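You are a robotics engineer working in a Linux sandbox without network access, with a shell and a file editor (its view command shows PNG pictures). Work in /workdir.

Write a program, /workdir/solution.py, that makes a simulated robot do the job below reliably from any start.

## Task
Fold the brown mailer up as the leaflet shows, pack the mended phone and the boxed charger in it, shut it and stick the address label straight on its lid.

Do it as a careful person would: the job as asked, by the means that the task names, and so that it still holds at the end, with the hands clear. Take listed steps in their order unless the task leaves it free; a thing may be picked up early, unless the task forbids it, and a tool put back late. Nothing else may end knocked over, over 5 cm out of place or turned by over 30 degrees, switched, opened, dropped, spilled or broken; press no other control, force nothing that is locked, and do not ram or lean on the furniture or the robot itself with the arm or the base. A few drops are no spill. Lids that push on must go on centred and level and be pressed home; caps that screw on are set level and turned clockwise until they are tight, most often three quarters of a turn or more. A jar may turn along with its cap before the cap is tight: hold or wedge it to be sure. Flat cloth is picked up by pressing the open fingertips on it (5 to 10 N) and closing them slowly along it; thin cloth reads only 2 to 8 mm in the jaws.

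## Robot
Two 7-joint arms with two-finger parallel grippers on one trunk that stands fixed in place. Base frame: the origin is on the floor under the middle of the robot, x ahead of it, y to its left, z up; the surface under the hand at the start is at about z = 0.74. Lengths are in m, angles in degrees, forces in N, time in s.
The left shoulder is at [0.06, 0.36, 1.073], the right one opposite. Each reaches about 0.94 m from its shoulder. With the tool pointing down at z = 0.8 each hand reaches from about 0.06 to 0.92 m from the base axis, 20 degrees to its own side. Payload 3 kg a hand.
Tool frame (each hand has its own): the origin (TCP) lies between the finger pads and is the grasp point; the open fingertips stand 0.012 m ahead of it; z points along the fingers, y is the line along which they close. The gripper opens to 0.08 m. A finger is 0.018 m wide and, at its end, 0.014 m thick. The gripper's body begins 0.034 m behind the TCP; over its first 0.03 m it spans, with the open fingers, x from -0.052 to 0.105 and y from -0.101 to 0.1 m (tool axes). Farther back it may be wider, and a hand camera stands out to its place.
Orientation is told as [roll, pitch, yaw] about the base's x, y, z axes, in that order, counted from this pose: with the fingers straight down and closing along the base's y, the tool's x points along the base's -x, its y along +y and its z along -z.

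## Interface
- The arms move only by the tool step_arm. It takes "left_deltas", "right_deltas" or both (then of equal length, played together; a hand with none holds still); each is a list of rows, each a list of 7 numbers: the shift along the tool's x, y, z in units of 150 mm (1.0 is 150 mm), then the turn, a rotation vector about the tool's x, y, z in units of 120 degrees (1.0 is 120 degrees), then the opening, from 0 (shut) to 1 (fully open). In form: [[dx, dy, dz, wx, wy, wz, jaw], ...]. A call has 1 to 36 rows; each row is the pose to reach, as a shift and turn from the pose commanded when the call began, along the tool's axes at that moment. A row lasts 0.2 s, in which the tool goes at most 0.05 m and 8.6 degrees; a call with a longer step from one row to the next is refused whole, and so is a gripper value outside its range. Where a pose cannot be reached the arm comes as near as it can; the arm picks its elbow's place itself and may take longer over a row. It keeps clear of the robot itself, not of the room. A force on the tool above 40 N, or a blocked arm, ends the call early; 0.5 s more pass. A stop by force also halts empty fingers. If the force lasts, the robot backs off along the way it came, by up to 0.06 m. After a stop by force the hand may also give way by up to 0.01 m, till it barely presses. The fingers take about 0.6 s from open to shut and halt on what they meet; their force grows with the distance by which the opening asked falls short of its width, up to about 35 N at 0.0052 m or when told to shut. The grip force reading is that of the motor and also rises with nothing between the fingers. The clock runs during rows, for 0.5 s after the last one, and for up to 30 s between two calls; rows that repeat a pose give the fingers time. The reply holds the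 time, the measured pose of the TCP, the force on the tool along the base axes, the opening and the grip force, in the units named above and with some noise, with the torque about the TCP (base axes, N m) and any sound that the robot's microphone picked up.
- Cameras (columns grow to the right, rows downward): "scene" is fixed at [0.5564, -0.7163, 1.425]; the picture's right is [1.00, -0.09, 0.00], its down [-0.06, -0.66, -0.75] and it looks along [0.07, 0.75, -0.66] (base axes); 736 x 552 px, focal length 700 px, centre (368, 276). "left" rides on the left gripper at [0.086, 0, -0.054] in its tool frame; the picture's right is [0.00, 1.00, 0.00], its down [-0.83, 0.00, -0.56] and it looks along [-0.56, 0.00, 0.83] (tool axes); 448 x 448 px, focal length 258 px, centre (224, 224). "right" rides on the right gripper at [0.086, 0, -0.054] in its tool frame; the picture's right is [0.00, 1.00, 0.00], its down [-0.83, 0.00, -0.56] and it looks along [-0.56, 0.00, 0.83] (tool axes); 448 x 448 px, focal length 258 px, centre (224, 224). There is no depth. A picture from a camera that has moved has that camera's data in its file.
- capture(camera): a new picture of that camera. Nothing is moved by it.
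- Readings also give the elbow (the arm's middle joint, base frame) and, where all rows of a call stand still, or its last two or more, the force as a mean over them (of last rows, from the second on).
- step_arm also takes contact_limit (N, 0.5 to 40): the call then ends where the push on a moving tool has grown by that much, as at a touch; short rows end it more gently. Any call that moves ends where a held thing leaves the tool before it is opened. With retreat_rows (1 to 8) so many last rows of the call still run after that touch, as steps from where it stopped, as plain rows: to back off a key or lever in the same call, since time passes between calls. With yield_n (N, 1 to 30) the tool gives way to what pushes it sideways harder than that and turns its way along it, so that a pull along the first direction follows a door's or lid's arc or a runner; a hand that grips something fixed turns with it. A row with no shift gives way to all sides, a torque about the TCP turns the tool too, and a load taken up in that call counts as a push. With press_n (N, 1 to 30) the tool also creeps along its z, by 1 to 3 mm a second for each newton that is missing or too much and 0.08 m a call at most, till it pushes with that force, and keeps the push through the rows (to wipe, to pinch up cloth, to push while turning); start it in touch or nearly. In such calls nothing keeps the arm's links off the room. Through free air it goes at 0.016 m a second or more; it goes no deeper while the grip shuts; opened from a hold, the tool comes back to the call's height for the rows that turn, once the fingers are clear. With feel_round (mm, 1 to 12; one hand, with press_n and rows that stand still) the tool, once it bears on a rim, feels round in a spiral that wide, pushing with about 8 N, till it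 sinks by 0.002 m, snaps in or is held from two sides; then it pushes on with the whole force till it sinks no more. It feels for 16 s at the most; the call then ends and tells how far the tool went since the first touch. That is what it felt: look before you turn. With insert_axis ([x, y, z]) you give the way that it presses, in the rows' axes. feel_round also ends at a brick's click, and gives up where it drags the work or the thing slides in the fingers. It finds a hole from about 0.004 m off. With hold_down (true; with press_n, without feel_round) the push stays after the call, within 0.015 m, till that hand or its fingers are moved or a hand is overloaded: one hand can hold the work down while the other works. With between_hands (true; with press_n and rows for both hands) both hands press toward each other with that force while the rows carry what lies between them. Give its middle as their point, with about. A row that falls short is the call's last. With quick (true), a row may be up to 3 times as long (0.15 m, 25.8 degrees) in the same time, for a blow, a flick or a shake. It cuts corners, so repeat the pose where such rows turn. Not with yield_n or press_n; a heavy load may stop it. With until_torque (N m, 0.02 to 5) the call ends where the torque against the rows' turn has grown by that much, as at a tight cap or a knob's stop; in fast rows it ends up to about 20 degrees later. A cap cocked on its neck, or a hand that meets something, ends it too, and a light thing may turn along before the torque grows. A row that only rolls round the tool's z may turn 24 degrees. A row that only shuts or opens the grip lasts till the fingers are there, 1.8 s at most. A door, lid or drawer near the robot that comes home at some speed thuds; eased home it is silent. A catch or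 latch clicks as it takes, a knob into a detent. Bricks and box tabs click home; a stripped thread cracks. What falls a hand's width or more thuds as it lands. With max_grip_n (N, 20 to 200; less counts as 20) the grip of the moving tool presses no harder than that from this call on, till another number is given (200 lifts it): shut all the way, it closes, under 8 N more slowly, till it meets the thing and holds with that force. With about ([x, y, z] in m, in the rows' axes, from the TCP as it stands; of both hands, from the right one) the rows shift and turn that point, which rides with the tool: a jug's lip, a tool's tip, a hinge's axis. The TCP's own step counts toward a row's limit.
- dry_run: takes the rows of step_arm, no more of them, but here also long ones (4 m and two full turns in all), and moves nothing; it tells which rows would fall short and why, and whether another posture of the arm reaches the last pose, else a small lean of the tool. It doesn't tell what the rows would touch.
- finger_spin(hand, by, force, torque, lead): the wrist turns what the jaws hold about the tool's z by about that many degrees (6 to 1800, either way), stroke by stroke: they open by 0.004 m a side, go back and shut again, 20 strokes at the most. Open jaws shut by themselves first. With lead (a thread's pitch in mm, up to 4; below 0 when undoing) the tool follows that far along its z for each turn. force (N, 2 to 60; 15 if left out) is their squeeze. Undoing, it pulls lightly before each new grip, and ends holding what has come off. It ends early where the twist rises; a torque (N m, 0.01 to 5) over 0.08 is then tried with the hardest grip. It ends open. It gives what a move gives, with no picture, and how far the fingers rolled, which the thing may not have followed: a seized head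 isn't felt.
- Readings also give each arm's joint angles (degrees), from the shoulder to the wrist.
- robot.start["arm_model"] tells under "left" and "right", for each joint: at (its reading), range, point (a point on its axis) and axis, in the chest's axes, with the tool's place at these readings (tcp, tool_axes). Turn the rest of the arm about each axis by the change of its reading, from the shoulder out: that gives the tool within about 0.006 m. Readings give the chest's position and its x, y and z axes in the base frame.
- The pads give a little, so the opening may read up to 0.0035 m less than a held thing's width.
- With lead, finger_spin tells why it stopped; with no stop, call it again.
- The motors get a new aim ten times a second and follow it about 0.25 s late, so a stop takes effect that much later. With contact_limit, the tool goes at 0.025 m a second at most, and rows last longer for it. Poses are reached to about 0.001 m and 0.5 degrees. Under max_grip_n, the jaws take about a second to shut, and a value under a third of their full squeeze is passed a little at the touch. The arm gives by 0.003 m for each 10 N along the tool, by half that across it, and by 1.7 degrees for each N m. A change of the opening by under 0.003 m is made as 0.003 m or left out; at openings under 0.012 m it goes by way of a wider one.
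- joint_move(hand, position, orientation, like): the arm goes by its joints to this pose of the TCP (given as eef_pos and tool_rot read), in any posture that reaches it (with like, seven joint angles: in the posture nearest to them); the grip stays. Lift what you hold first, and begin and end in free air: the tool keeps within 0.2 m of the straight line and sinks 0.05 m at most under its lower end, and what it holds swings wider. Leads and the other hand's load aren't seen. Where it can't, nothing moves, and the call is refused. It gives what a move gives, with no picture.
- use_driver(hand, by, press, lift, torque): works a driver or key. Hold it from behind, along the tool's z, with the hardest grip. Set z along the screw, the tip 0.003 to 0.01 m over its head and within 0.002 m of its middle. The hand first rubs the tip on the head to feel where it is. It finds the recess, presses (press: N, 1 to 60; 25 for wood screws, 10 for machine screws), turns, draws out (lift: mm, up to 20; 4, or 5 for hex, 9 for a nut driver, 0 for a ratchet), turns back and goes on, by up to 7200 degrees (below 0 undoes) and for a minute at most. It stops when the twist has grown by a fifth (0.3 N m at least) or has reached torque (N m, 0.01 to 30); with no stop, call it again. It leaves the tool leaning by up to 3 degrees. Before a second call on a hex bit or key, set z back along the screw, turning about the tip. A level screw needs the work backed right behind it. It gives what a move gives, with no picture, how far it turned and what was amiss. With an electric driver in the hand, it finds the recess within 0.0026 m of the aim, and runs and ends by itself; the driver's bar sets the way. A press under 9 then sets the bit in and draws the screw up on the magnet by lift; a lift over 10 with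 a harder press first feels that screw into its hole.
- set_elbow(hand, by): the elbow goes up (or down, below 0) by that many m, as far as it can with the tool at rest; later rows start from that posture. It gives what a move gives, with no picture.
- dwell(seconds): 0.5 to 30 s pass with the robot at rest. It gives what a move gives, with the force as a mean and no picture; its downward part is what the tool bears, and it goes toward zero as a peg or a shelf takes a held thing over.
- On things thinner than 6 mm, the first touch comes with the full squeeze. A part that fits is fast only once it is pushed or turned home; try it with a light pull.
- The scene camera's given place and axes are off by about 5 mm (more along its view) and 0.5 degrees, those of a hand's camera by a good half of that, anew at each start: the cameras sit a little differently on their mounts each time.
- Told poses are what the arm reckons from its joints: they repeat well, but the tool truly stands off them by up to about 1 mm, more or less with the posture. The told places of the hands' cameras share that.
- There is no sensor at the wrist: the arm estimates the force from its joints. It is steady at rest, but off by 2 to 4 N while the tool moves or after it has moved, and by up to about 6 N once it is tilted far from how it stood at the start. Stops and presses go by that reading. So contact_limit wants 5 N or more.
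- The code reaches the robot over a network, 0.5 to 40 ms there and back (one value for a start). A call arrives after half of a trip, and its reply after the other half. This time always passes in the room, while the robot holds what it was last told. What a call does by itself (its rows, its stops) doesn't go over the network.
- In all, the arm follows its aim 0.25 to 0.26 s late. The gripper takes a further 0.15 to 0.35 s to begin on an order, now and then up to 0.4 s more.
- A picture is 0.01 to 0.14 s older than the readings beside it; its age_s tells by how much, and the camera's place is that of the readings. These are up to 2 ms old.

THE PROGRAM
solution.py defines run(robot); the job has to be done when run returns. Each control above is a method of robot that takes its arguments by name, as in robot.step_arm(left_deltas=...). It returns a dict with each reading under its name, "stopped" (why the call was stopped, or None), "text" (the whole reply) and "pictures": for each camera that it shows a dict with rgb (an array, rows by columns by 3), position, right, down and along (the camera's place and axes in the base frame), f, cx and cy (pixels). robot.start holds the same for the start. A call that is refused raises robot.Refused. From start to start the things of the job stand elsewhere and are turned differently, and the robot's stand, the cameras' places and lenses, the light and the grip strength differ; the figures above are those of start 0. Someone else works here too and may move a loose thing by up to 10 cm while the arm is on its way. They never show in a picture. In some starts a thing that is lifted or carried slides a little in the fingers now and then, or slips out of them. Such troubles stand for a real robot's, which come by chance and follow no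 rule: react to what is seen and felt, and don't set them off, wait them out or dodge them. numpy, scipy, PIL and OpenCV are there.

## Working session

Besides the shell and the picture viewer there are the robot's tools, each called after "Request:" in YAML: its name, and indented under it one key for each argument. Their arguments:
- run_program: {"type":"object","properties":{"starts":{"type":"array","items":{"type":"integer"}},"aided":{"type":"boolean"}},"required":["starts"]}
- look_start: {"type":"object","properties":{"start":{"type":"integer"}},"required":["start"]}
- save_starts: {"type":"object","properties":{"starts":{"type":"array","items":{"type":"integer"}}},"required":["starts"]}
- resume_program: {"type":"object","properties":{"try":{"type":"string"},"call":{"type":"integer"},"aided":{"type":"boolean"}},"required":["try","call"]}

Start 0 reads:
clock: 0.0
left_eef_pos: [0.539, 0.254, 1.0282]
left_tool_rot: [0.0, 0.0, 0.0]
left_wrist_force: [0.0, 0.0, 0.0]
left_ft_torque: [0.0, 0.0, 0.0]
left_finger_gap: 0.08
left_finger_force: 0.1
left_joint angles: [6.1, -6.8, 6.3, 133.2, 0.9, 53.6, 11.8]
left_elbow: [0.1029, 0.3459, 1.397]
right_eef_pos: [0.6391, -0.2047, 1.0007]
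right_tool_rot: [0.0, 0.0, 0.0]
right_wrist_force: [0.0, 0.0, 0.0]
right_ft_torque: [0.0, 0.0, 0.0]
right_finger_gap: 0.08
right_finger_force: 0.1
right_joint angles: [10.4, 12.9, 4.8, 112.6, -1.3, 54.6, 15.9]
right_elbow: [0.207, -0.3261, 1.3632]
chest position: [0.0, -0.0001, 1.073]
chest axes: [[1.0, 0.0004, 0.0], [-0.0004, 1.0, 0.0], [0.0, 0.0, 1.0]]
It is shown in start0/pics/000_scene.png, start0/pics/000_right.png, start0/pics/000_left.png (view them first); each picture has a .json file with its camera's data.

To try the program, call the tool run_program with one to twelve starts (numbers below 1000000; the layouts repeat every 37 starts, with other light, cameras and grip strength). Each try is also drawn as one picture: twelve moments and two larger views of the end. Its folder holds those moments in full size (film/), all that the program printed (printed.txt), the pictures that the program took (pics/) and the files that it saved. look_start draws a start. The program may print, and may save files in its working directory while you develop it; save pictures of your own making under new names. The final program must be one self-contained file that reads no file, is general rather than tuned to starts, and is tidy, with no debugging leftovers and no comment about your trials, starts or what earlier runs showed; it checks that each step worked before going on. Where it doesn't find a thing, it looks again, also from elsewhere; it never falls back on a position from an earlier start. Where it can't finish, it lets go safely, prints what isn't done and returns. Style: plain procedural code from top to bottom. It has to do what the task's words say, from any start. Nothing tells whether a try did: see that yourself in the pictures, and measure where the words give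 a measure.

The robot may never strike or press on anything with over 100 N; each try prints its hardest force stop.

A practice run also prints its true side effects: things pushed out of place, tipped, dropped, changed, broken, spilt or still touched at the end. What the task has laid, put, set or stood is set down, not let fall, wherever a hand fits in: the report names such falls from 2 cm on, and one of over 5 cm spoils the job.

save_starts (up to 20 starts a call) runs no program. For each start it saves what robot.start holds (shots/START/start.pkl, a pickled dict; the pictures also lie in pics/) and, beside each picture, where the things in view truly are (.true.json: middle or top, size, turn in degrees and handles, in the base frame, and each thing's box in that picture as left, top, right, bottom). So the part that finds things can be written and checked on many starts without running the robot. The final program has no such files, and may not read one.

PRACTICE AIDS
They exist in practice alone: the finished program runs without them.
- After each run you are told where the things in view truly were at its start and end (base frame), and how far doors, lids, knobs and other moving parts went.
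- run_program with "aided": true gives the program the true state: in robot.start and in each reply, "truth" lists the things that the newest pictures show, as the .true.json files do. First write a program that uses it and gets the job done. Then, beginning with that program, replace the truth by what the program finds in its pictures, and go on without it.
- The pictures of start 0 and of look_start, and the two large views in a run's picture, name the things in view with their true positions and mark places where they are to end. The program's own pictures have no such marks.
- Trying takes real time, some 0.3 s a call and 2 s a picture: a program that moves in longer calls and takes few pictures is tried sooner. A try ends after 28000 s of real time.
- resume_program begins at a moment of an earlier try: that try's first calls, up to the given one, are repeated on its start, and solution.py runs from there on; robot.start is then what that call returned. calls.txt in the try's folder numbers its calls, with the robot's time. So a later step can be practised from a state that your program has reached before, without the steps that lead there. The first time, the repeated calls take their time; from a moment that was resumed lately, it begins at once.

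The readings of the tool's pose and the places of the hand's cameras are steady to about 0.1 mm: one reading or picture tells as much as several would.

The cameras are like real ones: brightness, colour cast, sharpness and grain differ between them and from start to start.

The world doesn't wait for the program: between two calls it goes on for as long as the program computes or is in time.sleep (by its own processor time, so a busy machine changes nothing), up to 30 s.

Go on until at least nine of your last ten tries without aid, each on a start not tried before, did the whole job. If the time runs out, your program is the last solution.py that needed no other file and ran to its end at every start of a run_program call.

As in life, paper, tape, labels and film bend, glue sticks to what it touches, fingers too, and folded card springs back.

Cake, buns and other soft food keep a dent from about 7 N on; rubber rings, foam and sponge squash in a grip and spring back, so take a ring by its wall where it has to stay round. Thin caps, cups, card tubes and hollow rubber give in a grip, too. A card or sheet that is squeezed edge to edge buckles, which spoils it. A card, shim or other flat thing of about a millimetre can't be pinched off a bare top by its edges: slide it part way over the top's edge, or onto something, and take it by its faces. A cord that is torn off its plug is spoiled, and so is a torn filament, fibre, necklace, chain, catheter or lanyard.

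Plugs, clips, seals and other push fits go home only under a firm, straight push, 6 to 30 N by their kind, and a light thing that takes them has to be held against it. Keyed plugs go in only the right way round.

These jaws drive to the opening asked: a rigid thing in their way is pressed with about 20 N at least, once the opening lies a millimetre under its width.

```bash
cd /workdir; ls -laR . | head -50; cat start0/pics/*.json; nproc; free -g; python3 --version
```

```text
.:
total 16
drwxr-xr-x  4 agent agent 4096 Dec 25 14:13 .
drwxr-xr-x 22 root  root  4096 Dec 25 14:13 ..
drwxr-xr-x  2 agent agent 4096 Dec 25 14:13 pics
drwxr-xr-x  3 agent agent 4096 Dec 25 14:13 start0

./pics:
total 8
drwxr-xr-x 2 agent agent 4096 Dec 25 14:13 .
drwxr-xr-x 4 agent agent 4096 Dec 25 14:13 ..

./start0:
total 12
drwxr-xr-x 3 agent agent 4096 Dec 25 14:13 .
drwxr-xr-x 4 agent agent 4096 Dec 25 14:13 ..
drwxr-xr-x 2 agent agent 4096 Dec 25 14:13 pics

./start0/pics:
total 1208
drwxr-xr-x 2 agent agent   4096 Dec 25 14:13 .
drwxr-xr-x 3 agent agent   4096 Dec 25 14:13 ..
-rw-r--r-- 1 agent agent    195 Jan  1  1970 000_left.json
-rw-r--r-- 1 agent agent 275443 Jan  1  1970 000_left.png
-rw-r--r-- 1 agent agent    197 Jan  1  1970 000_right.json
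-rw-r--r-- 1 agent agent 341305 Jan  1  1970 000_right.png
-rw-r--r-- 1 agent agent    197 Jan  1  1970 000_scene.json
-rw-r--r-- 1 agent agent 591624 Jan  1  1970 000_scene.png
{"position": [0.4532, 0.2537, 1.0831], "right": [0.0001, 1.0, 0.0011], "down": [0.8266, -0.0007, 0.5629], "along": [0.5629, 0.0009, -0.8266], "f": 258.3, "cx": 224.0, "cy": 224.0, "age_s": 0.086}{"position": [0.5534, -0.2044, 1.0549], "right": [-0.0001, 1.0, 0.0008], "down": [0.8266, -0.0003, 0.5628], "along": [0.5628, 0.0008, -0.8266], "f": 258.3, "cx": 224.0, "cy": 224.0, "age_s": 0.078}{"position": [0.5564, -0.7163, 1.425], "right": [0.996, -0.0896, 0.0], "down": [-0.0593, -0.6589, -0.7499], "along": [0.0672, 0.7468, -0.6616], "f": 700.1, "cx": 368.0, "cy": 276.0, "age_s": 0.099}2
               total        used        free      shared  buff/cache   available
Mem:               3           0           3           0           0           3
Swap:              0           0           0
Python 3.13.15
```

View /workdir/start0/pics/000_scene.png

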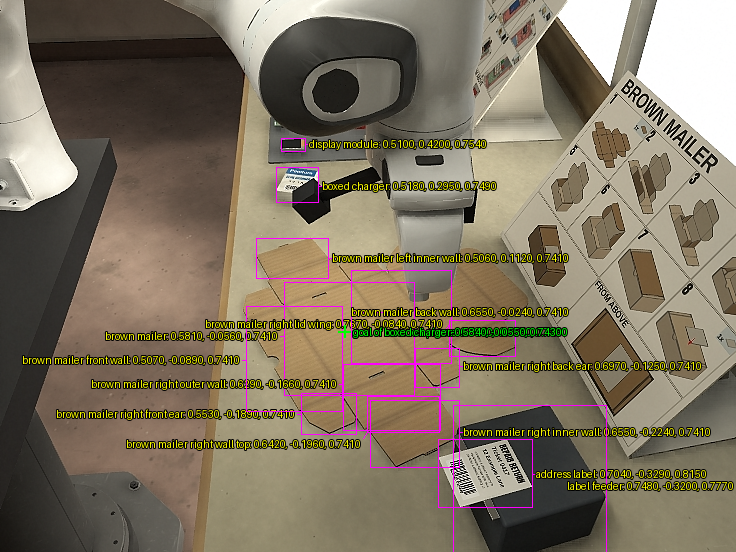

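View /workdir/start0/pics/000_left.png

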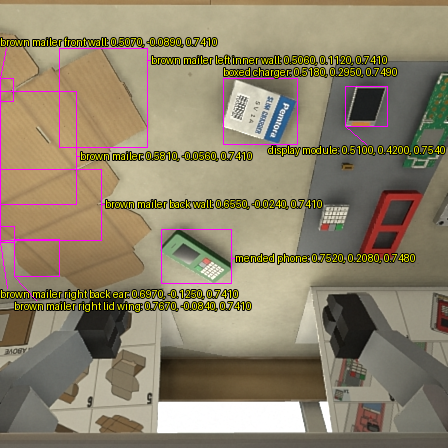

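View /workdir/start0/pics/000_right.png

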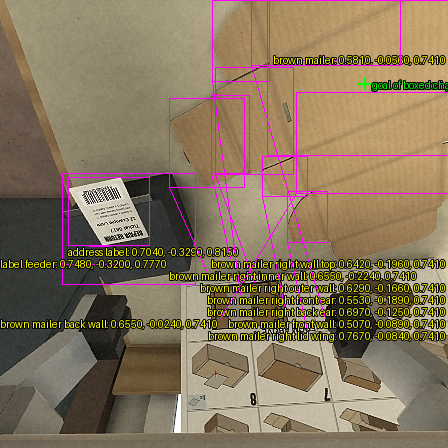

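Request:
save_starts:
  starts: [0,1,2,3,4,5,6,7,8,9,10,11,12,13,14,15,16,17,18,19]

```text
shots/0: start.pkl, pics/000_scene.true.json, pics/000_right.true.json, pics/000_left.true.json
shots/1: start.pkl, pics/000_scene.true.json, pics/000_right.true.json, pics/000_left.true.json
shots/2: start.pkl, pics/000_scene.true.json, pics/000_right.true.json, pics/000_left.true.json
shots/3: start.pkl, pics/000_scene.true.json, pics/000_right.true.json, pics/000_left.true.json
shots/4: start.pkl, pics/000_scene.true.json, pics/000_right.true.json, pics/000_left.true.json
shots/5: start.pkl, pics/000_scene.true.json, pics/000_right.true.json, pics/000_left.true.json
shots/6: start.pkl, pics/000_scene.true.json, pics/000_right.true.json, pics/000_left.true.json
shots/7: start.pkl, pics/000_scene.true.json, pics/000_right.true.json, pics/000_left.true.json
shots/8: start.pkl, pics/000_scene.true.json, pics/000_right.true.json, pics/000_left.true.json
shots/9: start.pkl, pics/000_scene.true.json, pics/000_right.true.json, pics/000_left.true.json
shots/10: start.pkl, pics/000_scene.true.json, pics/000_right.true.json, pics/000_left.true.json
shots/11: start.pkl, pics/000_scene.true.json, pics/000_right.true.json, pics/000_left.true.json
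shots/12: start.pkl, pics/000_scene.true.json, pics/000_right.true.json, pics/000_left.true.json
shots/13: start.pkl, pics/000_scene.true.json, pics/000_right.true.json, pics/000_left.true.json
shots/14: start.pkl, pics/000_scene.true.json, pics/000_right.true.json, pics/000_left.true.json
shots/15: start.pkl, pics/000_scene.true.json, pics/000_right.true.json, pics/000_left.true.json
shots/16: start.pkl, pics/000_scene.true.json, pics/000_right.true.json, pics/000_left.true.json
shots/17: start.pkl, pics/000_scene.true.json, pics/000_right.true.json, pics/000_left.true.json
shots/18: start.pkl, pics/000_scene.true.json, pics/000_right.true.json, pics/000_left.true.json
shots/19: start.pkl, pics/000_scene.true.json, pics/000_right.true.json, pics/000_left.true.json
```

```bash
cd /workdir; ls shots/0 shots/0/pics; cat shots/0/pics/000_scene.true.json; echo; python3 -c "
import pickle
d=pickle.load(open('shots/0/start.pkl','rb'))
for k,v in d.items():
    if k=='pictures':
        for c,p in v.items(): print(c,{a:(b if a!='rgb' else b.shape) for a,b in p.items()})
    else: print(k,':',v)
"; pip list 2>/dev/null
```

```text
shots/0:
pics
start.pkl

shots/0/pics:
000_left.json
000_left.png
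000_left.true.json
000_right.json
000_right.png
000_right.true.json
000_scene.json
000_scene.png
000_scene.true.json
{"time_s": 0.0, "things": [{"name": "brown mailer", "centre": [0.581, -0.056, 0.741], "size": [0.181, 0.103, 0.003], "yaw": -66.0, "tilt": 0, "foot_top_z": [0.74, 0.743], "box": [284, 282, 414, 395]}, {"name": "mended phone", "centre": [0.752, 0.208, 0.748], "size": [0.05, 0.118, 0.017], "yaw": 139.0, "tilt": 0, "foot_top_z": [0.74, 0.757]}, {"name": "brown mailer inside", "top": [0.584, -0.055, 0.743], "size": [0.137, 0.076], "yaw": -66.0}, {"name": "boxed charger", "centre": [0.518, 0.295, 0.749], "size": [0.052, 0.074, 0.019], "yaw": -17.0, "tilt": 0, "foot_top_z": [0.74, 0.759], "box": [276, 167, 318, 202]}, {"name": "address label", "centre": [0.704, -0.329, 0.815], "size": [0.058, 0.076, 0.0], "yaw": -78.0, "tilt": 0, "foot_top_z": [0.815, 0.816], "box": [438, 439, 532, 507]}, {"name": "brown mailer right wall top", "centre": [0.642, -0.196, 0.741], "moves": "turns", "axis": [-0.91, -0.4, 0.0], "pivot": [0.641, -0.192, 0.741], "now": -0.0, "shut_open": [90.0, 0.0], "box": [367, 396, 439, 432]}, {"name": "brown mailer right inner wall", "centre": [0.655, -0.224, 0.741], "handles": [[0.663, -0.243, 0.741]], "moves": "turns", "axis": [-0.91, -0.4, 0.0], "pivot": [0.644, -0.198, 0.741], "now": -0.0, "shut_open": [90.0, 0.0], "box": [370, 400, 459, 467]}, {"name": "brown mailer right outer wall", "centre": [0.629, -0.166, 0.741], "moves": "turns", "axis": [-0.91, -0.4, 0.0], "pivot": [0.617, -0.139, 0.741], "now": -0.0, "shut_open": [90.0, 0.0], "box": [343, 364, 440, 430]}, {"name": "brown mailer right front ear", "centre": [0.553, -0.189, 0.741], "handles": [[0.563, -0.203, 0.741]], "moves": "turns", "axis": [-0.91, -0.4, 0.0], "pivot": [0.542, -0.169,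 0.741], "now": -0.0, "shut_open": [90.0, 0.0], "box": [301, 393, 356, 434]}, {"name": "label feeder", "centre": [0.748, -0.32, 0.777], "size": [0.12, 0.118, 0.075], "yaw": -78.0, "tilt": 0, "foot_top_z": [0.74, 0.815], "box": [453, 405, 606, 552]}, {"name": "brown mailer right back ear", "centre": [0.697, -0.125, 0.741], "handles": [[0.701, -0.142, 0.741]], "moves": "turns", "axis": [-0.91, -0.4, 0.0], "pivot": [0.69, -0.103, 0.741], "now": 0.0, "shut_open": [90.0, 0.0], "box": [415, 348, 459, 387]}, {"name": "brown mailer front wall", "centre": [0.507, -0.089, 0.741], "moves": "turns", "axis": [-0.4, 0.91, 0.0], "pivot": [0.534, -0.077, 0.741], "now": 0.0, "shut_open": [90.0, 0.0], "box": [246, 306, 342, 411]}, {"name": "brown mailer right lid wing", "centre": [0.767, -0.084, 0.741], "handles": [[0.785, -0.098, 0.741]], "moves": "turns", "axis": [-0.91, -0.4, 0.0], "pivot": [0.757, -0.065, 0.741], "now": 0.0, "shut_open": [90.0, 0.0], "box": [449, 320, 515, 356]}, {"name": "brown mailer back wall", "centre": [0.655, -0.024, 0.741], "moves": "turns", "axis": [0.4, -0.91, 0.0], "pivot": [0.628, -0.035, 0.741], "now": -0.0, "shut_open": [90.0, 0.0], "box": [351, 270, 451, 363]}, {"name": "brown mailer left inner wall", "centre": [0.506, 0.112, 0.741], "handles": [[0.498, 0.131, 0.741]], "moves": "turns", "axis": [0.91, 0.4, 0.0], "pivot": [0.518, 0.086, 0.741], "now": -0.0, "shut_open": [90.0, 0.0], "box": [256, 238, 328, 278]}, {"name": "display module", "centre": [0.51, 0.42, 0.754], "size": [0.035, 0.043, 0.005], "yaw": 90.0, "tilt": 0, "foot_top_z": [0.752, 0.757], "box": [281, 138, 305, 151]}]}
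stopped : None
text : clock: 0.0
left_eef_pos: [0.539, 0.254, 1.0282]
left_tool_rot: [0.0, 0.0, 0.0]
left_wrist_force: [0.0, 0.0, 0.0]
left_ft_torque: [0.0, 0.0, 0.0]
left_finger_gap: 0.08
left_finger_force: 0.1
left_joint angles: [6.1, -6.8, 6.3, 133.2, 0.9, 53.6, 11.8]
left_elbow: [0.1029, 0.3459, 1.397]
right_eef_pos: [0.6391, -0.2047, 1.0007]
right_tool_rot: [0.0, 0.0, 0.0]
right_wrist_force: [0.0, 0.0, 0.0]
right_ft_torque: [0.0, 0.0, 0.0]
right_finger_gap: 0.08
right_finger_force: 0.1
right_joint angles: [10.4, 12.9, 4.8, 112.6, -1.3, 54.6, 15.9]
right_elbow: [0.207, -0.3261, 1.3632]
chest position: [0.0, -0.0001, 1.073]
chest axes: [[1.0, 0.0004, 0.0], [-0.0004, 1.0, 0.0], [0.0, 0.0, 1.0]]
clock : 0.0
left_eef_pos : [0.539, 0.254, 1.0282]
left_tool_rot : [0.0, 0.0, 0.0]
left_wrist_force : [0.0, 0.0, 0.0]
left_ft_torque : [0.0, 0.0, 0.0]
left_finger_gap : 0.08
left_finger_force : 0.1
left_joint angles : [6.1, -6.8, 6.3, 133.2, 0.9, 53.6, 11.8]
left_elbow : [0.1029, 0.3459, 1.397]
right_eef_pos : [0.6391, -0.2047, 1.0007]
right_tool_rot : [0.0, 0.0, 0.0]
right_wrist_force : [0.0, 0.0, 0.0]
right_ft_torque : [0.0, 0.0, 0.0]
right_finger_gap : 0.08
right_finger_force : 0.1
right_joint angles : [10.4, 12.9, 4.8, 112.6, -1.3, 54.6, 15.9]
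right_elbow : [0.207, -0.3261, 1.3632]
chest position : [0.0, -0.0001, 1.073]
chest axes : [[1.0, 0.0004, 0.0], [-0.0004, 1.0, 0.0], [0.0, 0.0, 1.0]]
scene {'position': array([ 0.5564, -0.7163,  1.425 ]), 'right': array([ 0.996 , -0.0896,  0.    ]), 'down': array([-0.0593, -0.6589, -0.7499]), 'along': array([ 0.0672,  0.7468, -0.6616]), 'f': 700.1, 'cx': 368.0, 'cy': 276.0, 'age_s': 0.099, 'rgb': (552, 736, 3)}
right {'position': array([ 0.5534, -0.2044,  1.0549]), 'right': array([-1.e-04,  1.e+00,  8.e-04]), 'down': array([ 8.266e-01, -3.000e-04,  5.628e-01]), 'along': array([ 5.628e-01,  8.000e-04, -8.266e-01]), 'f': 258.3, 'cx': 224.0, 'cy': 224.0, 'age_s': 0.078, 'rgb': (448, 448, 3)}
left {'position': array([0.4532, 0.2537, 1.0831]), 'right': array([1.0e-04, 1.0e+00, 1.1e-03]), 'down': array([ 8.266e-01, -7.000e-04,  5.629e-01]), 'along': array([ 0.5629,  0.0009, -0.8266]), 'f': 258.3, 'cx': 224.0, 'cy': 224.0, 'age_s': 0.086, 'rgb': (448, 448, 3)}
arm_model : {'left': {'at': [6.12, -6.82, 6.27, 133.18, 0.92, 53.58, 11.79], 'range': [[-164.0, 164.0], [-99.0, 99.0], [-164.0, 164.0], [6.0, 174.0], [-164.0, 164.0], [-33.0, 179.0], [-209.0, 119.0]], 'point': [[0.06, 0.36, 0.0], [0.06, 0.36, 0.0], [0.0227, 0.364, 0.3138], [0.1027, 0.3464, 0.3235], [0.4529, 0.2719, 0.1621], [0.4529, 0.2719, 0.1621], [0.5391, 0.2539, 0.0551]], 'axis': [[0.0, 0.0, -1.0], [0.1065, 0.9943, 0.0], [0.1181, -0.0127, -0.9929], [0.2138, 0.9768, 0.013], [-0.788, 0.1646, 0.5933], [0.2044, 0.9789, 0.0], [-0.0004, 0.0001, 1.0]], 'slides': [False, False, False, False, False, False, False], 'tcp': [0.5391, 0.2539, -0.0449], 'tool_axes': [[-1.0, 0.0001, -0.0004], [0.0001, 1.0, -0.0001], [0.0004, -0.0001, -1.0]]}, 'right': {'at': [10.44, 12.87, 4.81, 112.57, -1.33, 54.58, 15.88], 'range': [[-164.0, 164.0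], [-99.0, 99.0], [-164.0, 164.0], [6.0, 174.0], [-164.0, 164.0], [-33.0, 179.0], [-209.0, 119.0]], 'point': [[0.06, -0.36, 0.0], [0.06, -0.36, 0.0], [0.1292, -0.3472, 0.3081], [0.2068, -0.3259, 0.2898], [0.5543, -0.229, 0.1346], [0.5543, -0.229, 0.1346], [0.639, -0.2049, 0.0276]], 'axis': [[0.0, 0.0, 1.0], [-0.1813, 0.9834, 0.0], [0.219, 0.0404, 0.9749], [-0.261, 0.9652, 0.0187], [0.7841, 0.2232, -0.5791], [-0.2739, 0.9618, -0.0002], [0.0005, 0.0, -1.0]], 'slides': [False, False, False, False, False, False, False], 'tcp': [0.6391, -0.2049, -0.0724], 'tool_axes': [[-1.0, -0.0003, -0.0005], [-0.0003, 1.0, 0.0], [0.0005, 0.0, -1.0]]}}
```

View /workdir/shots/0/pics/000_scene.png

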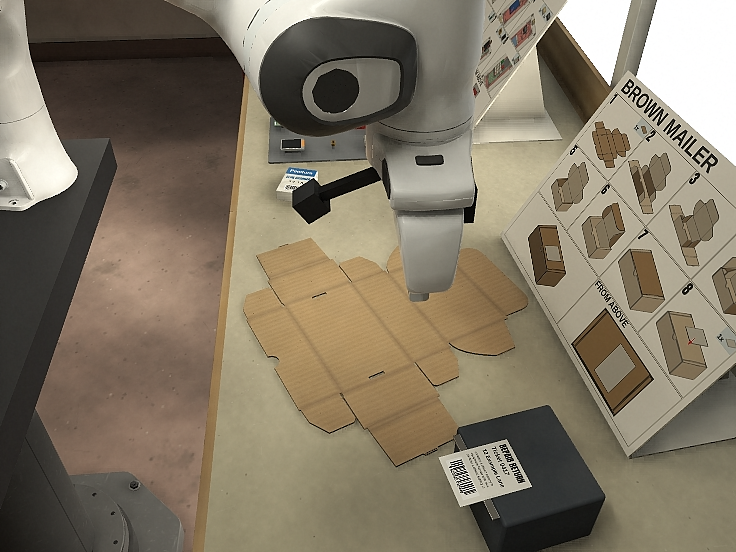

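```bash
cd /workdir; mkdir -p view; cat > mont.py <<'E'
import sys
from PIL import Image
def mont(files,out,cols,scale=1.0):
    ims=[Image.open(f).convert('RGB') for f in files]
    ims=[i.resize((int(i.width*scale),int(i.height*scale)),Image.LANCZOS) for i in ims]
    w=max(i.width for i in ims);h=max(i.height for i in ims)
    rows=(len(ims)+cols-1)//cols
    M=Image.new('RGB',(w*cols,h*rows))
    for k,i in enumerate(ims): M.paste(i,((k%cols)*w,(k//cols)*h))
    M.save(out)
if __name__=='__main__':
    mont(sys.argv[4:],sys.argv[1],int(sys.argv[2]),float(sys.argv[3]))
E
python3 mont.py view/a.png 3 0.8 shots/{1,2,3,4,5,6,7,8,9}/pics/000_scene.png
python3 - <<'E'
import json,pickle
for s in range(20):
    T={}
    for c in ['scene','left','right']:
        for t in json.load(open(f'shots/{s}/pics/000_{c}.true.json'))['things']: T[t['name']]=t
    d=pickle.load(open(f'shots/{s}/start.pkl','rb'))
    print(s,d['left_eef_pos'],d['right_eef_pos'],d['chest position'],d['pictures']['scene']['position'])
    for n,t in T.items():
        if 'moves' not in t: print('    ',n,t.get('centre',t.get('top')),t.get('size'),t.get('yaw'))
E
```

```text
0 [0.539, 0.254, 1.0282] [0.6391, -0.2047, 1.0007] [0.0, -0.0001, 1.073] [ 0.5564 -0.7163  1.425 ]
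     brown mailer [0.581, -0.056, 0.741] [0.181, 0.103, 0.003] -66.0
     mended phone [0.752, 0.208, 0.748] [0.05, 0.118, 0.017] 139.0
     brown mailer inside [0.584, -0.055, 0.743] [0.137, 0.076] -66.0
     boxed charger [0.518, 0.295, 0.749] [0.052, 0.074, 0.019] -17.0
     address label [0.704, -0.329, 0.815] [0.058, 0.076, 0.0] -78.0
     label feeder [0.748, -0.32, 0.777] [0.12, 0.118, 0.075] -78.0
     display module [0.51, 0.42, 0.754] [0.035, 0.043, 0.005] 90.0
1 [0.571, 0.2178, 1.0214] [0.6051, -0.2449, 0.9814] [-0.0001, 0.0002, 1.0731] [ 0.3435 -0.7535  1.3551]
     brown mailer [0.56, 0.035, 0.741] [0.181, 0.103, 0.003] -138.0
     mended phone [0.604, 0.222, 0.748] [0.05, 0.118, 0.017] -102.0
     brown mailer inside [0.563, 0.032, 0.743] [0.137, 0.076] -138.0
     boxed charger [0.828, 0.197, 0.749] [0.052, 0.074, 0.019] 37.0
     address label [0.502, -0.303, 0.815] [0.058, 0.076, 0.0] -93.0
     label feeder [0.547, -0.306, 0.777] [0.12, 0.118, 0.075] -93.0
     earpiece [0.585, 0.37, 0.754] [0.014, 0.007, 0.005] -90.0
2 [0.6688, 0.2019, 1.071] [0.5573, -0.3247, 1.0806] [-0.0001, -0.0, 1.0729] [0.2223 0.5896 1.3453]
     brown mailer [0.515, -0.114, 0.741] [0.181, 0.103, 0.003] -87.0
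     mended phone [0.464, 0.164, 0.748] [0.05, 0.118, 0.017] -140.0
     brown mailer inside [0.519, -0.114, 0.743] [0.137, 0.076] -87.0
     boxed charger [0.675, 0.098, 0.749] [0.052, 0.074, 0.019] -34.0
     address label [0.684, -0.37, 0.815] [0.058, 0.076, 0.0] -94.0
     label feeder [0.729, -0.374, 0.777] [0.12, 0.118, 0.075] -94.0
     keypad [0.615, 0.37, 0.756] [0.036, 0.046, 0.008] -90.0
3 [0.6142, 0.161, 0.9793] [0.5667, -0.2727, 0.9929] [-0.0001, 0.0002, 1.0731] [ 0.0213 -0.6643  1.3425]
     brown mailer [0.493, -0.096, 0.741] [0.181, 0.103, 0.003] -59.0
     mended phone [0.536, 0.194, 0.748] [0.05, 0.118, 0.017] -104.0
     brown mailer inside [0.496, -0.093, 0.743] [0.137, 0.076] -59.0
     boxed charger [0.756, 0.147, 0.749] [0.052, 0.074, 0.019] 36.0
     address label [0.648, -0.375, 0.815] [0.058, 0.076, 0.0] -91.0
     label feeder [0.693, -0.376, 0.777] [0.12, 0.118, 0.075] -91.0
     keypad [0.615, 0.32, 0.756] [0.036, 0.046, 0.008] -90.0
     earpiece [0.535, 0.32, 0.754] [0.014, 0.007, 0.005] -90.0
4 [0.5379, 0.306, 0.9998] [0.6208, -0.14, 0.976] [-0.0002, 0.0001, 1.0732] [-0.0601  1.6789  2.0903]
     brown mailer [0.479, 0.057, 0.741] [0.181, 0.103, 0.003] -85.0
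     mended phone [0.52, 0.332, 0.748] [0.05, 0.118, 0.017] 98.0
     brown mailer inside [0.483, 0.057, 0.743] [0.137, 0.076] -85.0
     boxed charger [0.719, 0.254, 0.749] [0.052, 0.074, 0.019] -60.0
     address label [0.659, -0.254, 0.815] [0.058, 0.076, 0.0] -70.0
     label feeder [0.702, -0.238, 0.777] [0.12, 0.118, 0.075] -70.0
     earpiece [0.535, 0.47, 0.754] [0.014, 0.007, 0.005] -90.0
5 [0.612, 0.1169, 1.0262] [0.4744, -0.257, 1.0685] [0.0, -0.0, 1.0729] [-0.0316 -0.9946  1.5203]
     brown mailer [0.569, -0.129, 0.741] [0.181, 0.103, 0.003] -129.0
     mended phone [0.561, 0.184, 0.748] [0.05, 0.118, 0.017] 136.0
     brown mailer inside [0.573, -0.132, 0.743] [0.137, 0.076] -129.0
     boxed charger [0.758, 0.176, 0.749] [0.052, 0.074, 0.019] -27.0
     address label [0.497, -0.406, 0.815] [0.058, 0.076, 0.0] -84.0
     label feeder [0.542, -0.401, 0.777] [0.12, 0.118, 0.075] -84.0
     keypad [0.615, 0.32, 0.756] [0.036, 0.046, 0.008] -90.0
6 [0.5741, 0.1761, 1.0019] [0.6073, -0.3287, 0.9829] [-0.0, 0.0001, 1.073] [0.3459 0.5787 1.4059]
     brown mailer [0.663, -0.154, 0.741] [0.181, 0.103, 0.003] -21.0
     mended phone [0.591, 0.156, 0.748] [0.05, 0.118, 0.017] -174.0
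     brown mailer inside [0.664, -0.151, 0.743] [0.137, 0.076] -21.0
     boxed charger [0.694, 0.2, 0.749] [0.052, 0.074, 0.019] 155.0
     address label [0.57, -0.37, 0.815] [0.058, 0.076, 0.0] -98.0
     label feeder [0.615, -0.376, 0.777] [0.12, 0.118, 0.075] -98.0
     display module [0.56, 0.32, 0.754] [0.035, 0.043, 0.005] 90.0
     earpiece [0.635, 0.32, 0.754] [0.014, 0.007, 0.005] -90.0
     keypad [0.715, 0.32, 0.756] [0.036, 0.046, 0.008] -90.0
     parts rest [0.66, 0.365, 0.746] [0.17, 0.29, 0.012] -90.0
7 [0.5256, 0.3753, 1.0853] [0.5659, -0.1308, 0.9897] [-0.0001, -0.0001, 1.0731] [0.5386 0.8199 1.3519]
     brown mailer [0.705, 0.112, 0.741] [0.181, 0.103, 0.003] 114.0
     mended phone [0.573, 0.376, 0.748] [0.05, 0.118, 0.017] 95.0
     brown mailer inside [0.701, 0.111, 0.743] [0.137, 0.076] 114.0
     boxed charger [0.523, 0.278, 0.749] [0.052, 0.074, 0.019] 163.0
     address label [0.763, -0.244, 0.815] [0.058, 0.076, 0.0] -61.0
     label feeder [0.803, -0.222, 0.777] [0.12, 0.118, 0.075] -61.0
     display module [0.56, 0.47, 0.754] [0.035, 0.043, 0.005] 90.0
     earpiece [0.635, 0.47, 0.754] [0.014, 0.007, 0.005] -90.0
8 [0.5929, 0.1796, 1.0687] [0.4956, -0.2079, 1.0021] [-0.0002, -0.0001, 1.0729] [ 0.2099 -0.6987  1.4006]
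     brown mailer [0.521, -0.092, 0.741] [0.181, 0.103, 0.003] -80.0
     mended phone [0.464, 0.195, 0.748] [0.05, 0.118, 0.017] -169.0
     brown mailer inside [0.525, -0.092, 0.743] [0.137, 0.076] -80.0
     boxed charger [0.599, 0.167, 0.749] [0.052, 0.074, 0.019] 50.0
     address label [0.651, -0.333, 0.815] [0.058, 0.076, 0.0] -117.0
     label feeder [0.691, -0.354, 0.777] [0.12, 0.118, 0.075] -117.0
     keypad [0.615, 0.32, 0.756] [0.036, 0.046, 0.008] -90.0
9 [0.6071, 0.2354, 1.0029] [0.4548, -0.2922, 1.0757] [-0.0, 0.0, 1.073] [ 0.2578 -0.3794  2.0987]
     brown mailer [0.587, -0.108, 0.741] [0.181, 0.103, 0.003] -101.0
     mended phone [0.55, 0.211, 0.748] [0.05, 0.118, 0.017] -123.0
     brown mailer inside [0.591, -0.109, 0.743] [0.137, 0.076] -101.0
     boxed charger [0.791, 0.109, 0.749] [0.052, 0.074, 0.019] 11.0
     address label [0.599, -0.434, 0.815] [0.058, 0.076, 0.0] -67.0
     earpiece [0.635, 0.32, 0.754] [0.014, 0.007, 0.005] -90.0
     display module [0.56, 0.32, 0.754] [0.035, 0.043, 0.005] 90.0
     keypad [0.715, 0.32, 0.756] [0.036, 0.046, 0.008] -90.0
     parts rest [0.66, 0.365, 0.746] [0.17, 0.29, 0.012] -90.0
     main board [0.58, 0.415, 0.754] [0.041, 0.111, 0.003] -90.0
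     front shell [0.735, 0.412, 0.75] [0.052, 0.122, 0.013] -90.0
10 [0.5523, 0.338, 1.0074] [0.5523, -0.1444, 0.984] [-0.0, -0.0, 1.073] [0.0141 0.5559 1.35  ]
     brown mailer [0.496, 0.0, 0.741] [0.181, 0.103, 0.003] -56.0
     mended phone [0.722, 0.212, 0.748] [0.05, 0.118, 0.017] -109.0
     brown mailer inside [0.5, 0.002, 0.743] [0.137, 0.076] -56.0
     boxed charger [0.458, 0.26, 0.749] [0.052, 0.074, 0.019] 118.0
     address label [0.598, -0.279, 0.815] [0.058, 0.076, 0.0] -62.0
     label feeder [0.638, -0.258, 0.777] [0.12, 0.118, 0.075] -62.0
     earpiece [0.535, 0.42, 0.754] [0.014, 0.007, 0.005] -90.0
     keypad [0.615, 0.42, 0.756] [0.036, 0.046, 0.008] -90.0
     display module [0.46, 0.42, 0.754] [0.035, 0.043, 0.005] 90.0
     parts rest [0.56, 0.465, 0.746] [0.17, 0.29, 0.012] -90.0
11 [0.4056, 0.0589, 1.0642] [0.5321, -0.3673, 1.0729] [0.0001, 0.0, 1.0728] [0.476  0.3474 1.6015]
     brown mailer [0.641, -0.198, 0.741] [0.181, 0.103, 0.003] -113.0
     mended phone [0.615, 0.157, 0.748] [0.05, 0.118, 0.017] 120.0
     brown mailer inside [0.644, -0.199, 0.743] [0.137, 0.076] -113.0
     boxed charger [0.805, 0.063, 0.749] [0.052, 0.074, 0.019] -88.0
     address label [0.761, -0.457, 0.815] [0.058, 0.076, 0.0] -76.0
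     label feeder [0.804, -0.446, 0.777] [0.12, 0.118, 0.075] -76.0
     display module [0.61, 0.27, 0.754] [0.035, 0.043, 0.005] 90.0
12 [0.5803, 0.0409, 1.0419] [0.4131, -0.3501, 0.9975] [-0.0, 0.0001, 1.073] [0.3217 0.6111 1.8682]
     brown mailer [0.51, -0.202, 0.741] [0.181, 0.103, 0.003] -103.0
     mended phone [0.502, 0.123, 0.748] [0.05, 0.118, 0.017] 77.0
     brown mailer inside [0.514, -0.202, 0.743] [0.137, 0.076] -103.0
     boxed charger [0.673, 0.049, 0.749] [0.052, 0.074, 0.019] 115.0
     address label [0.524, -0.486, 0.815] [0.058, 0.076, 0.0] -55.0
     label feeder [0.56, -0.46, 0.777] [0.12, 0.118, 0.075] -55.0
13 [0.6113, 0.1842, 1.027] [0.4444, -0.2753, 1.0407] [-0.0, -0.0002, 1.073] [ 0.1336 -1.2506  1.95  ]
     brown mailer [0.518, -0.164, 0.741] [0.181, 0.103, 0.003] -106.0
     mended phone [0.63, 0.142, 0.748] [0.05, 0.118, 0.017] 4.0
     brown mailer inside [0.522, -0.165, 0.743] [0.137, 0.076] -106.0
     boxed charger [0.741, 0.093, 0.749] [0.052, 0.074, 0.019] -91.0
     address label [0.653, -0.42, 0.815] [0.058, 0.076, 0.0] -95.0
     keypad [0.615, 0.32, 0.756] [0.036, 0.046, 0.008] -90.0
     earpiece [0.535, 0.32, 0.754] [0.014, 0.007, 0.005] -90.0
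     parts rest [0.56, 0.365, 0.746] [0.17, 0.29, 0.012] -90.0
14 [0.5298, 0.1923, 1.0451] [0.5499, -0.3111, 0.9953] [-0.0, -0.0, 1.073] [0.5255 0.641  1.4348]
     brown mailer [0.5, -0.093, 0.741] [0.181, 0.103, 0.003] -85.0
     mended phone [0.491, 0.188, 0.748] [0.05, 0.118, 0.017] 144.0
     brown mailer inside [0.504, -0.093, 0.743] [0.137, 0.076] -85.0
     boxed charger [0.694, 0.146, 0.749] [0.052, 0.074, 0.019] 28.0
     address label [0.701, -0.389, 0.815] [0.058, 0.076, 0.0] -119.0
     label feeder [0.74, -0.411, 0.777] [0.12, 0.118, 0.075] -119.0
     display module [0.51, 0.32, 0.754] [0.035, 0.043, 0.005] 90.0
     earpiece [0.585, 0.32, 0.754] [0.014, 0.007, 0.005] -90.0
15 [0.5161, 0.2498, 1.0508] [0.5106, -0.2152, 1.048] [0.0001, 0.0, 1.073] [ 0.1316 -1.1554  2.0062]
     brown mailer [0.491, 0.018, 0.741] [0.181, 0.103, 0.003] -120.0
     mended phone [0.665, 0.235, 0.748] [0.05, 0.118, 0.017] -82.0
     brown mailer inside [0.495, 0.016, 0.743] [0.137, 0.076] -120.0
     boxed charger [0.435, 0.243, 0.749] [0.052, 0.074, 0.019] 53.0
     address label [0.542, -0.293, 0.815] [0.058, 0.076, 0.0] -92.0
     label feeder [0.587, -0.295, 0.777] [0.12, 0.118, 0.075] -92.0
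     earpiece [0.485, 0.37, 0.754] [0.014, 0.007, 0.005] -90.0
     keypad [0.565, 0.37, 0.756] [0.036, 0.046, 0.008] -90.0
16 [0.6395, 0.1587, 1.0758] [0.5753, -0.3512, 0.9924] [0.0001, 0.0001, 1.073] [ 0.3131 -0.8316  1.3469]
     brown mailer [0.638, -0.045, 0.741] [0.181, 0.103, 0.003] 170.0
     mended phone [0.582, 0.139, 0.748] [0.05, 0.118, 0.017] 95.0
     brown mailer inside [0.637, -0.049, 0.743] [0.137, 0.076] 170.0
     boxed charger [0.761, 0.146, 0.749] [0.052, 0.074, 0.019] 29.0
     address label [0.642, -0.434, 0.815] [0.058, 0.076, 0.0] -72.0
     label feeder [0.684, -0.42, 0.777] [0.12, 0.118, 0.075] -72.0
     keypad [0.665, 0.32, 0.756] [0.036, 0.046, 0.008] -90.0
     earpiece [0.585, 0.32, 0.754] [0.014, 0.007, 0.005] -90.0
17 [0.5229, 0.1842, 1.0366] [0.593, -0.2563, 1.0083] [0.0001, -0.0001, 1.0729] [ 0.3125 -0.8209  1.3986]
     brown mailer [0.6, -0.088, 0.742] [0.181, 0.103, 0.003] 37.0
     mended phone [0.447, 0.191, 0.748] [0.05, 0.118, 0.017] 84.0
     brown mailer inside [0.598, -0.085, 0.743] [0.137, 0.076] 37.0
     boxed charger [0.698, 0.138, 0.749] [0.052, 0.074, 0.019] 164.0
     address label [0.57, -0.398, 0.815] [0.058, 0.076, 0.0] -98.0
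     label feeder [0.614, -0.405, 0.777] [0.12, 0.118, 0.075] -98.0
     earpiece [0.535, 0.32, 0.754] [0.014, 0.007, 0.005] -90.0
     display module [0.46, 0.32, 0.754] [0.035, 0.043, 0.005] 90.0
     keypad [0.615, 0.32, 0.756] [0.036, 0.046, 0.008] -90.0
18 [0.5195, 0.1687, 1.042] [0.5305, -0.3676, 1.0343] [0.0001, -0.0002, 1.0731] [ 0.1427 -1.238   1.9842]
     brown mailer [0.549, -0.123, 0.741] [0.181, 0.103, 0.003] -91.0
     mended phone [0.53, 0.2, 0.748] [0.05, 0.118, 0.017] -121.0
     brown mailer inside [0.553, -0.123, 0.743] [0.137, 0.076] -91.0
     boxed charger [0.804, 0.152, 0.749] [0.052, 0.074, 0.019] 55.0
     address label [0.672, -0.424, 0.815] [0.058, 0.076, 0.0] -76.0
     label feeder [0.715, -0.413, 0.777] [0.12, 0.118, 0.075] -76.0
     display module [0.51, 0.32, 0.754] [0.035, 0.043, 0.005] 90.0
     earpiece [0.585, 0.32, 0.754] [0.014, 0.007, 0.005] -90.0
19 [0.5567, 0.1072, 1.0679] [0.4677, -0.3288, 0.9887] [-0.0001, 0.0001, 1.073] [ 0.4219 -0.978   1.3742]
     brown mailer [0.419, -0.113, 0.741] [0.181, 0.103, 0.003] -98.0
     mended phone [0.437, 0.142, 0.748] [0.05, 0.118, 0.017] -76.0
     brown mailer inside [0.423, -0.114, 0.743] [0.137, 0.076] -98.0
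     boxed charger [0.646, 0.107, 0.749] [0.052, 0.074, 0.019] 30.0
     address label [0.384, -0.476, 0.815] [0.058, 0.076, 0.0] -97.0
     label feeder [0.429, -0.482, 0.777] [0.12, 0.118, 0.075] -97.0
```

View /workdir/view/a.png

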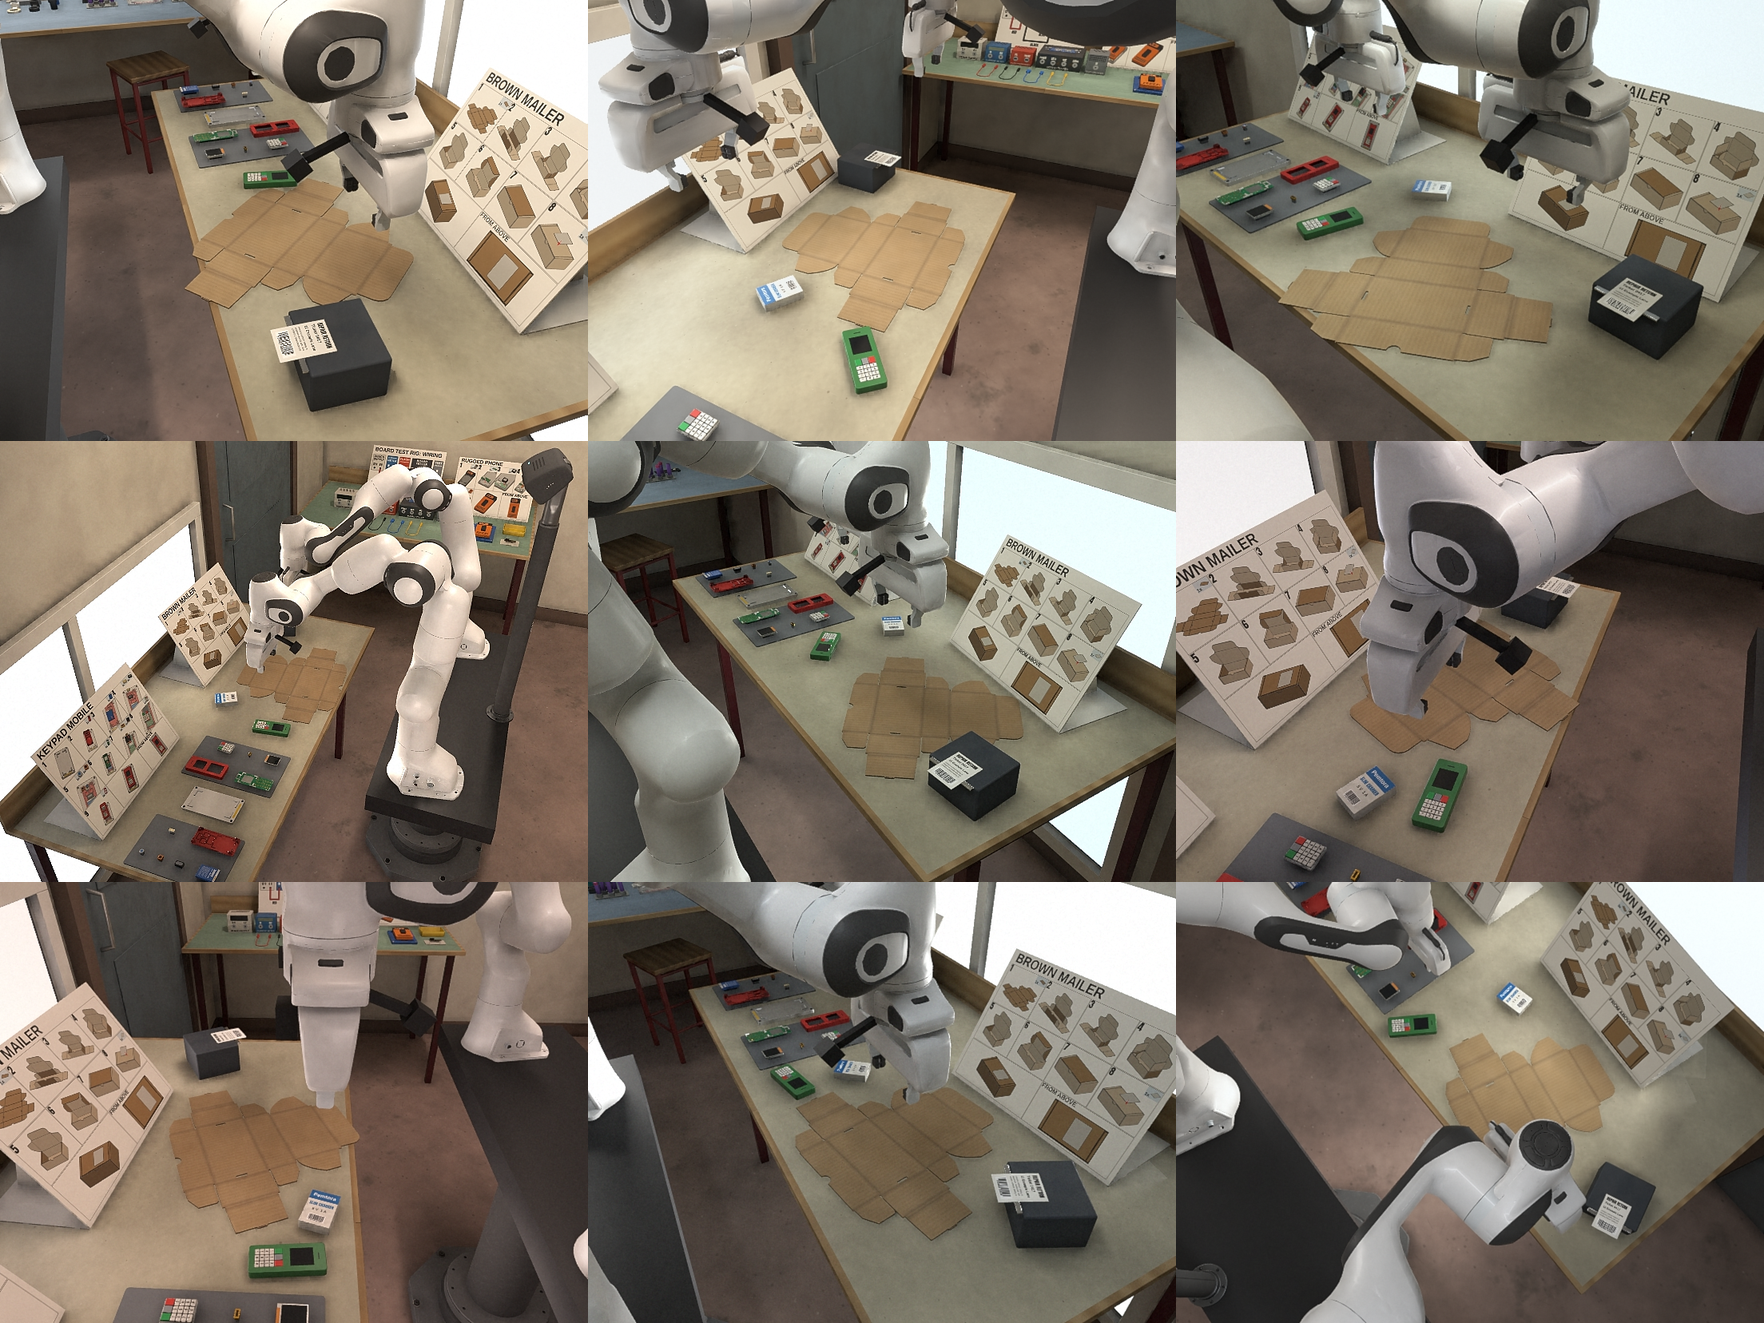

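Request:
save_starts:
  starts: [20,21,22,23,24,25,26,27,28,29,30,31,32,33,34,35,36]

```text
shots/20: start.pkl, pics/000_scene.true.json, pics/000_right.true.json, pics/000_left.true.json
shots/21: start.pkl, pics/000_scene.true.json, pics/000_right.true.json, pics/000_left.true.json
shots/22: start.pkl, pics/000_scene.true.json, pics/000_right.true.json, pics/000_left.true.json
shots/23: start.pkl, pics/000_scene.true.json, pics/000_right.true.json, pics/000_left.true.json
shots/24: start.pkl, pics/000_scene.true.json, pics/000_right.true.json, pics/000_left.true.json
shots/25: start.pkl, pics/000_scene.true.json, pics/000_right.true.json, pics/000_left.true.json
shots/26: start.pkl, pics/000_scene.true.json, pics/000_right.true.json, pics/000_left.true.json
shots/27: start.pkl, pics/000_scene.true.json, pics/000_right.true.json, pics/000_left.true.json
shots/28: start.pkl, pics/000_scene.true.json, pics/000_right.true.json, pics/000_left.true.json
shots/29: start.pkl, pics/000_scene.true.json, pics/000_right.true.json, pics/000_left.true.json
shots/30: start.pkl, pics/000_scene.true.json, pics/000_right.true.json, pics/000_left.true.json
shots/31: start.pkl, pics/000_scene.true.json, pics/000_right.true.json, pics/000_left.true.json
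shots/32: start.pkl, pics/000_scene.true.json, pics/000_right.true.json, pics/000_left.true.json
shots/33: start.pkl, pics/000_scene.true.json, pics/000_right.true.json, pics/000_left.true.json
shots/34: start.pkl, pics/000_scene.true.json, pics/000_right.true.json, pics/000_left.true.json
shots/35: start.pkl, pics/000_scene.true.json, pics/000_right.true.json, pics/000_left.true.json
shots/36: start.pkl, pics/000_scene.true.json, pics/000_right.true.json, pics/000_left.true.json
```

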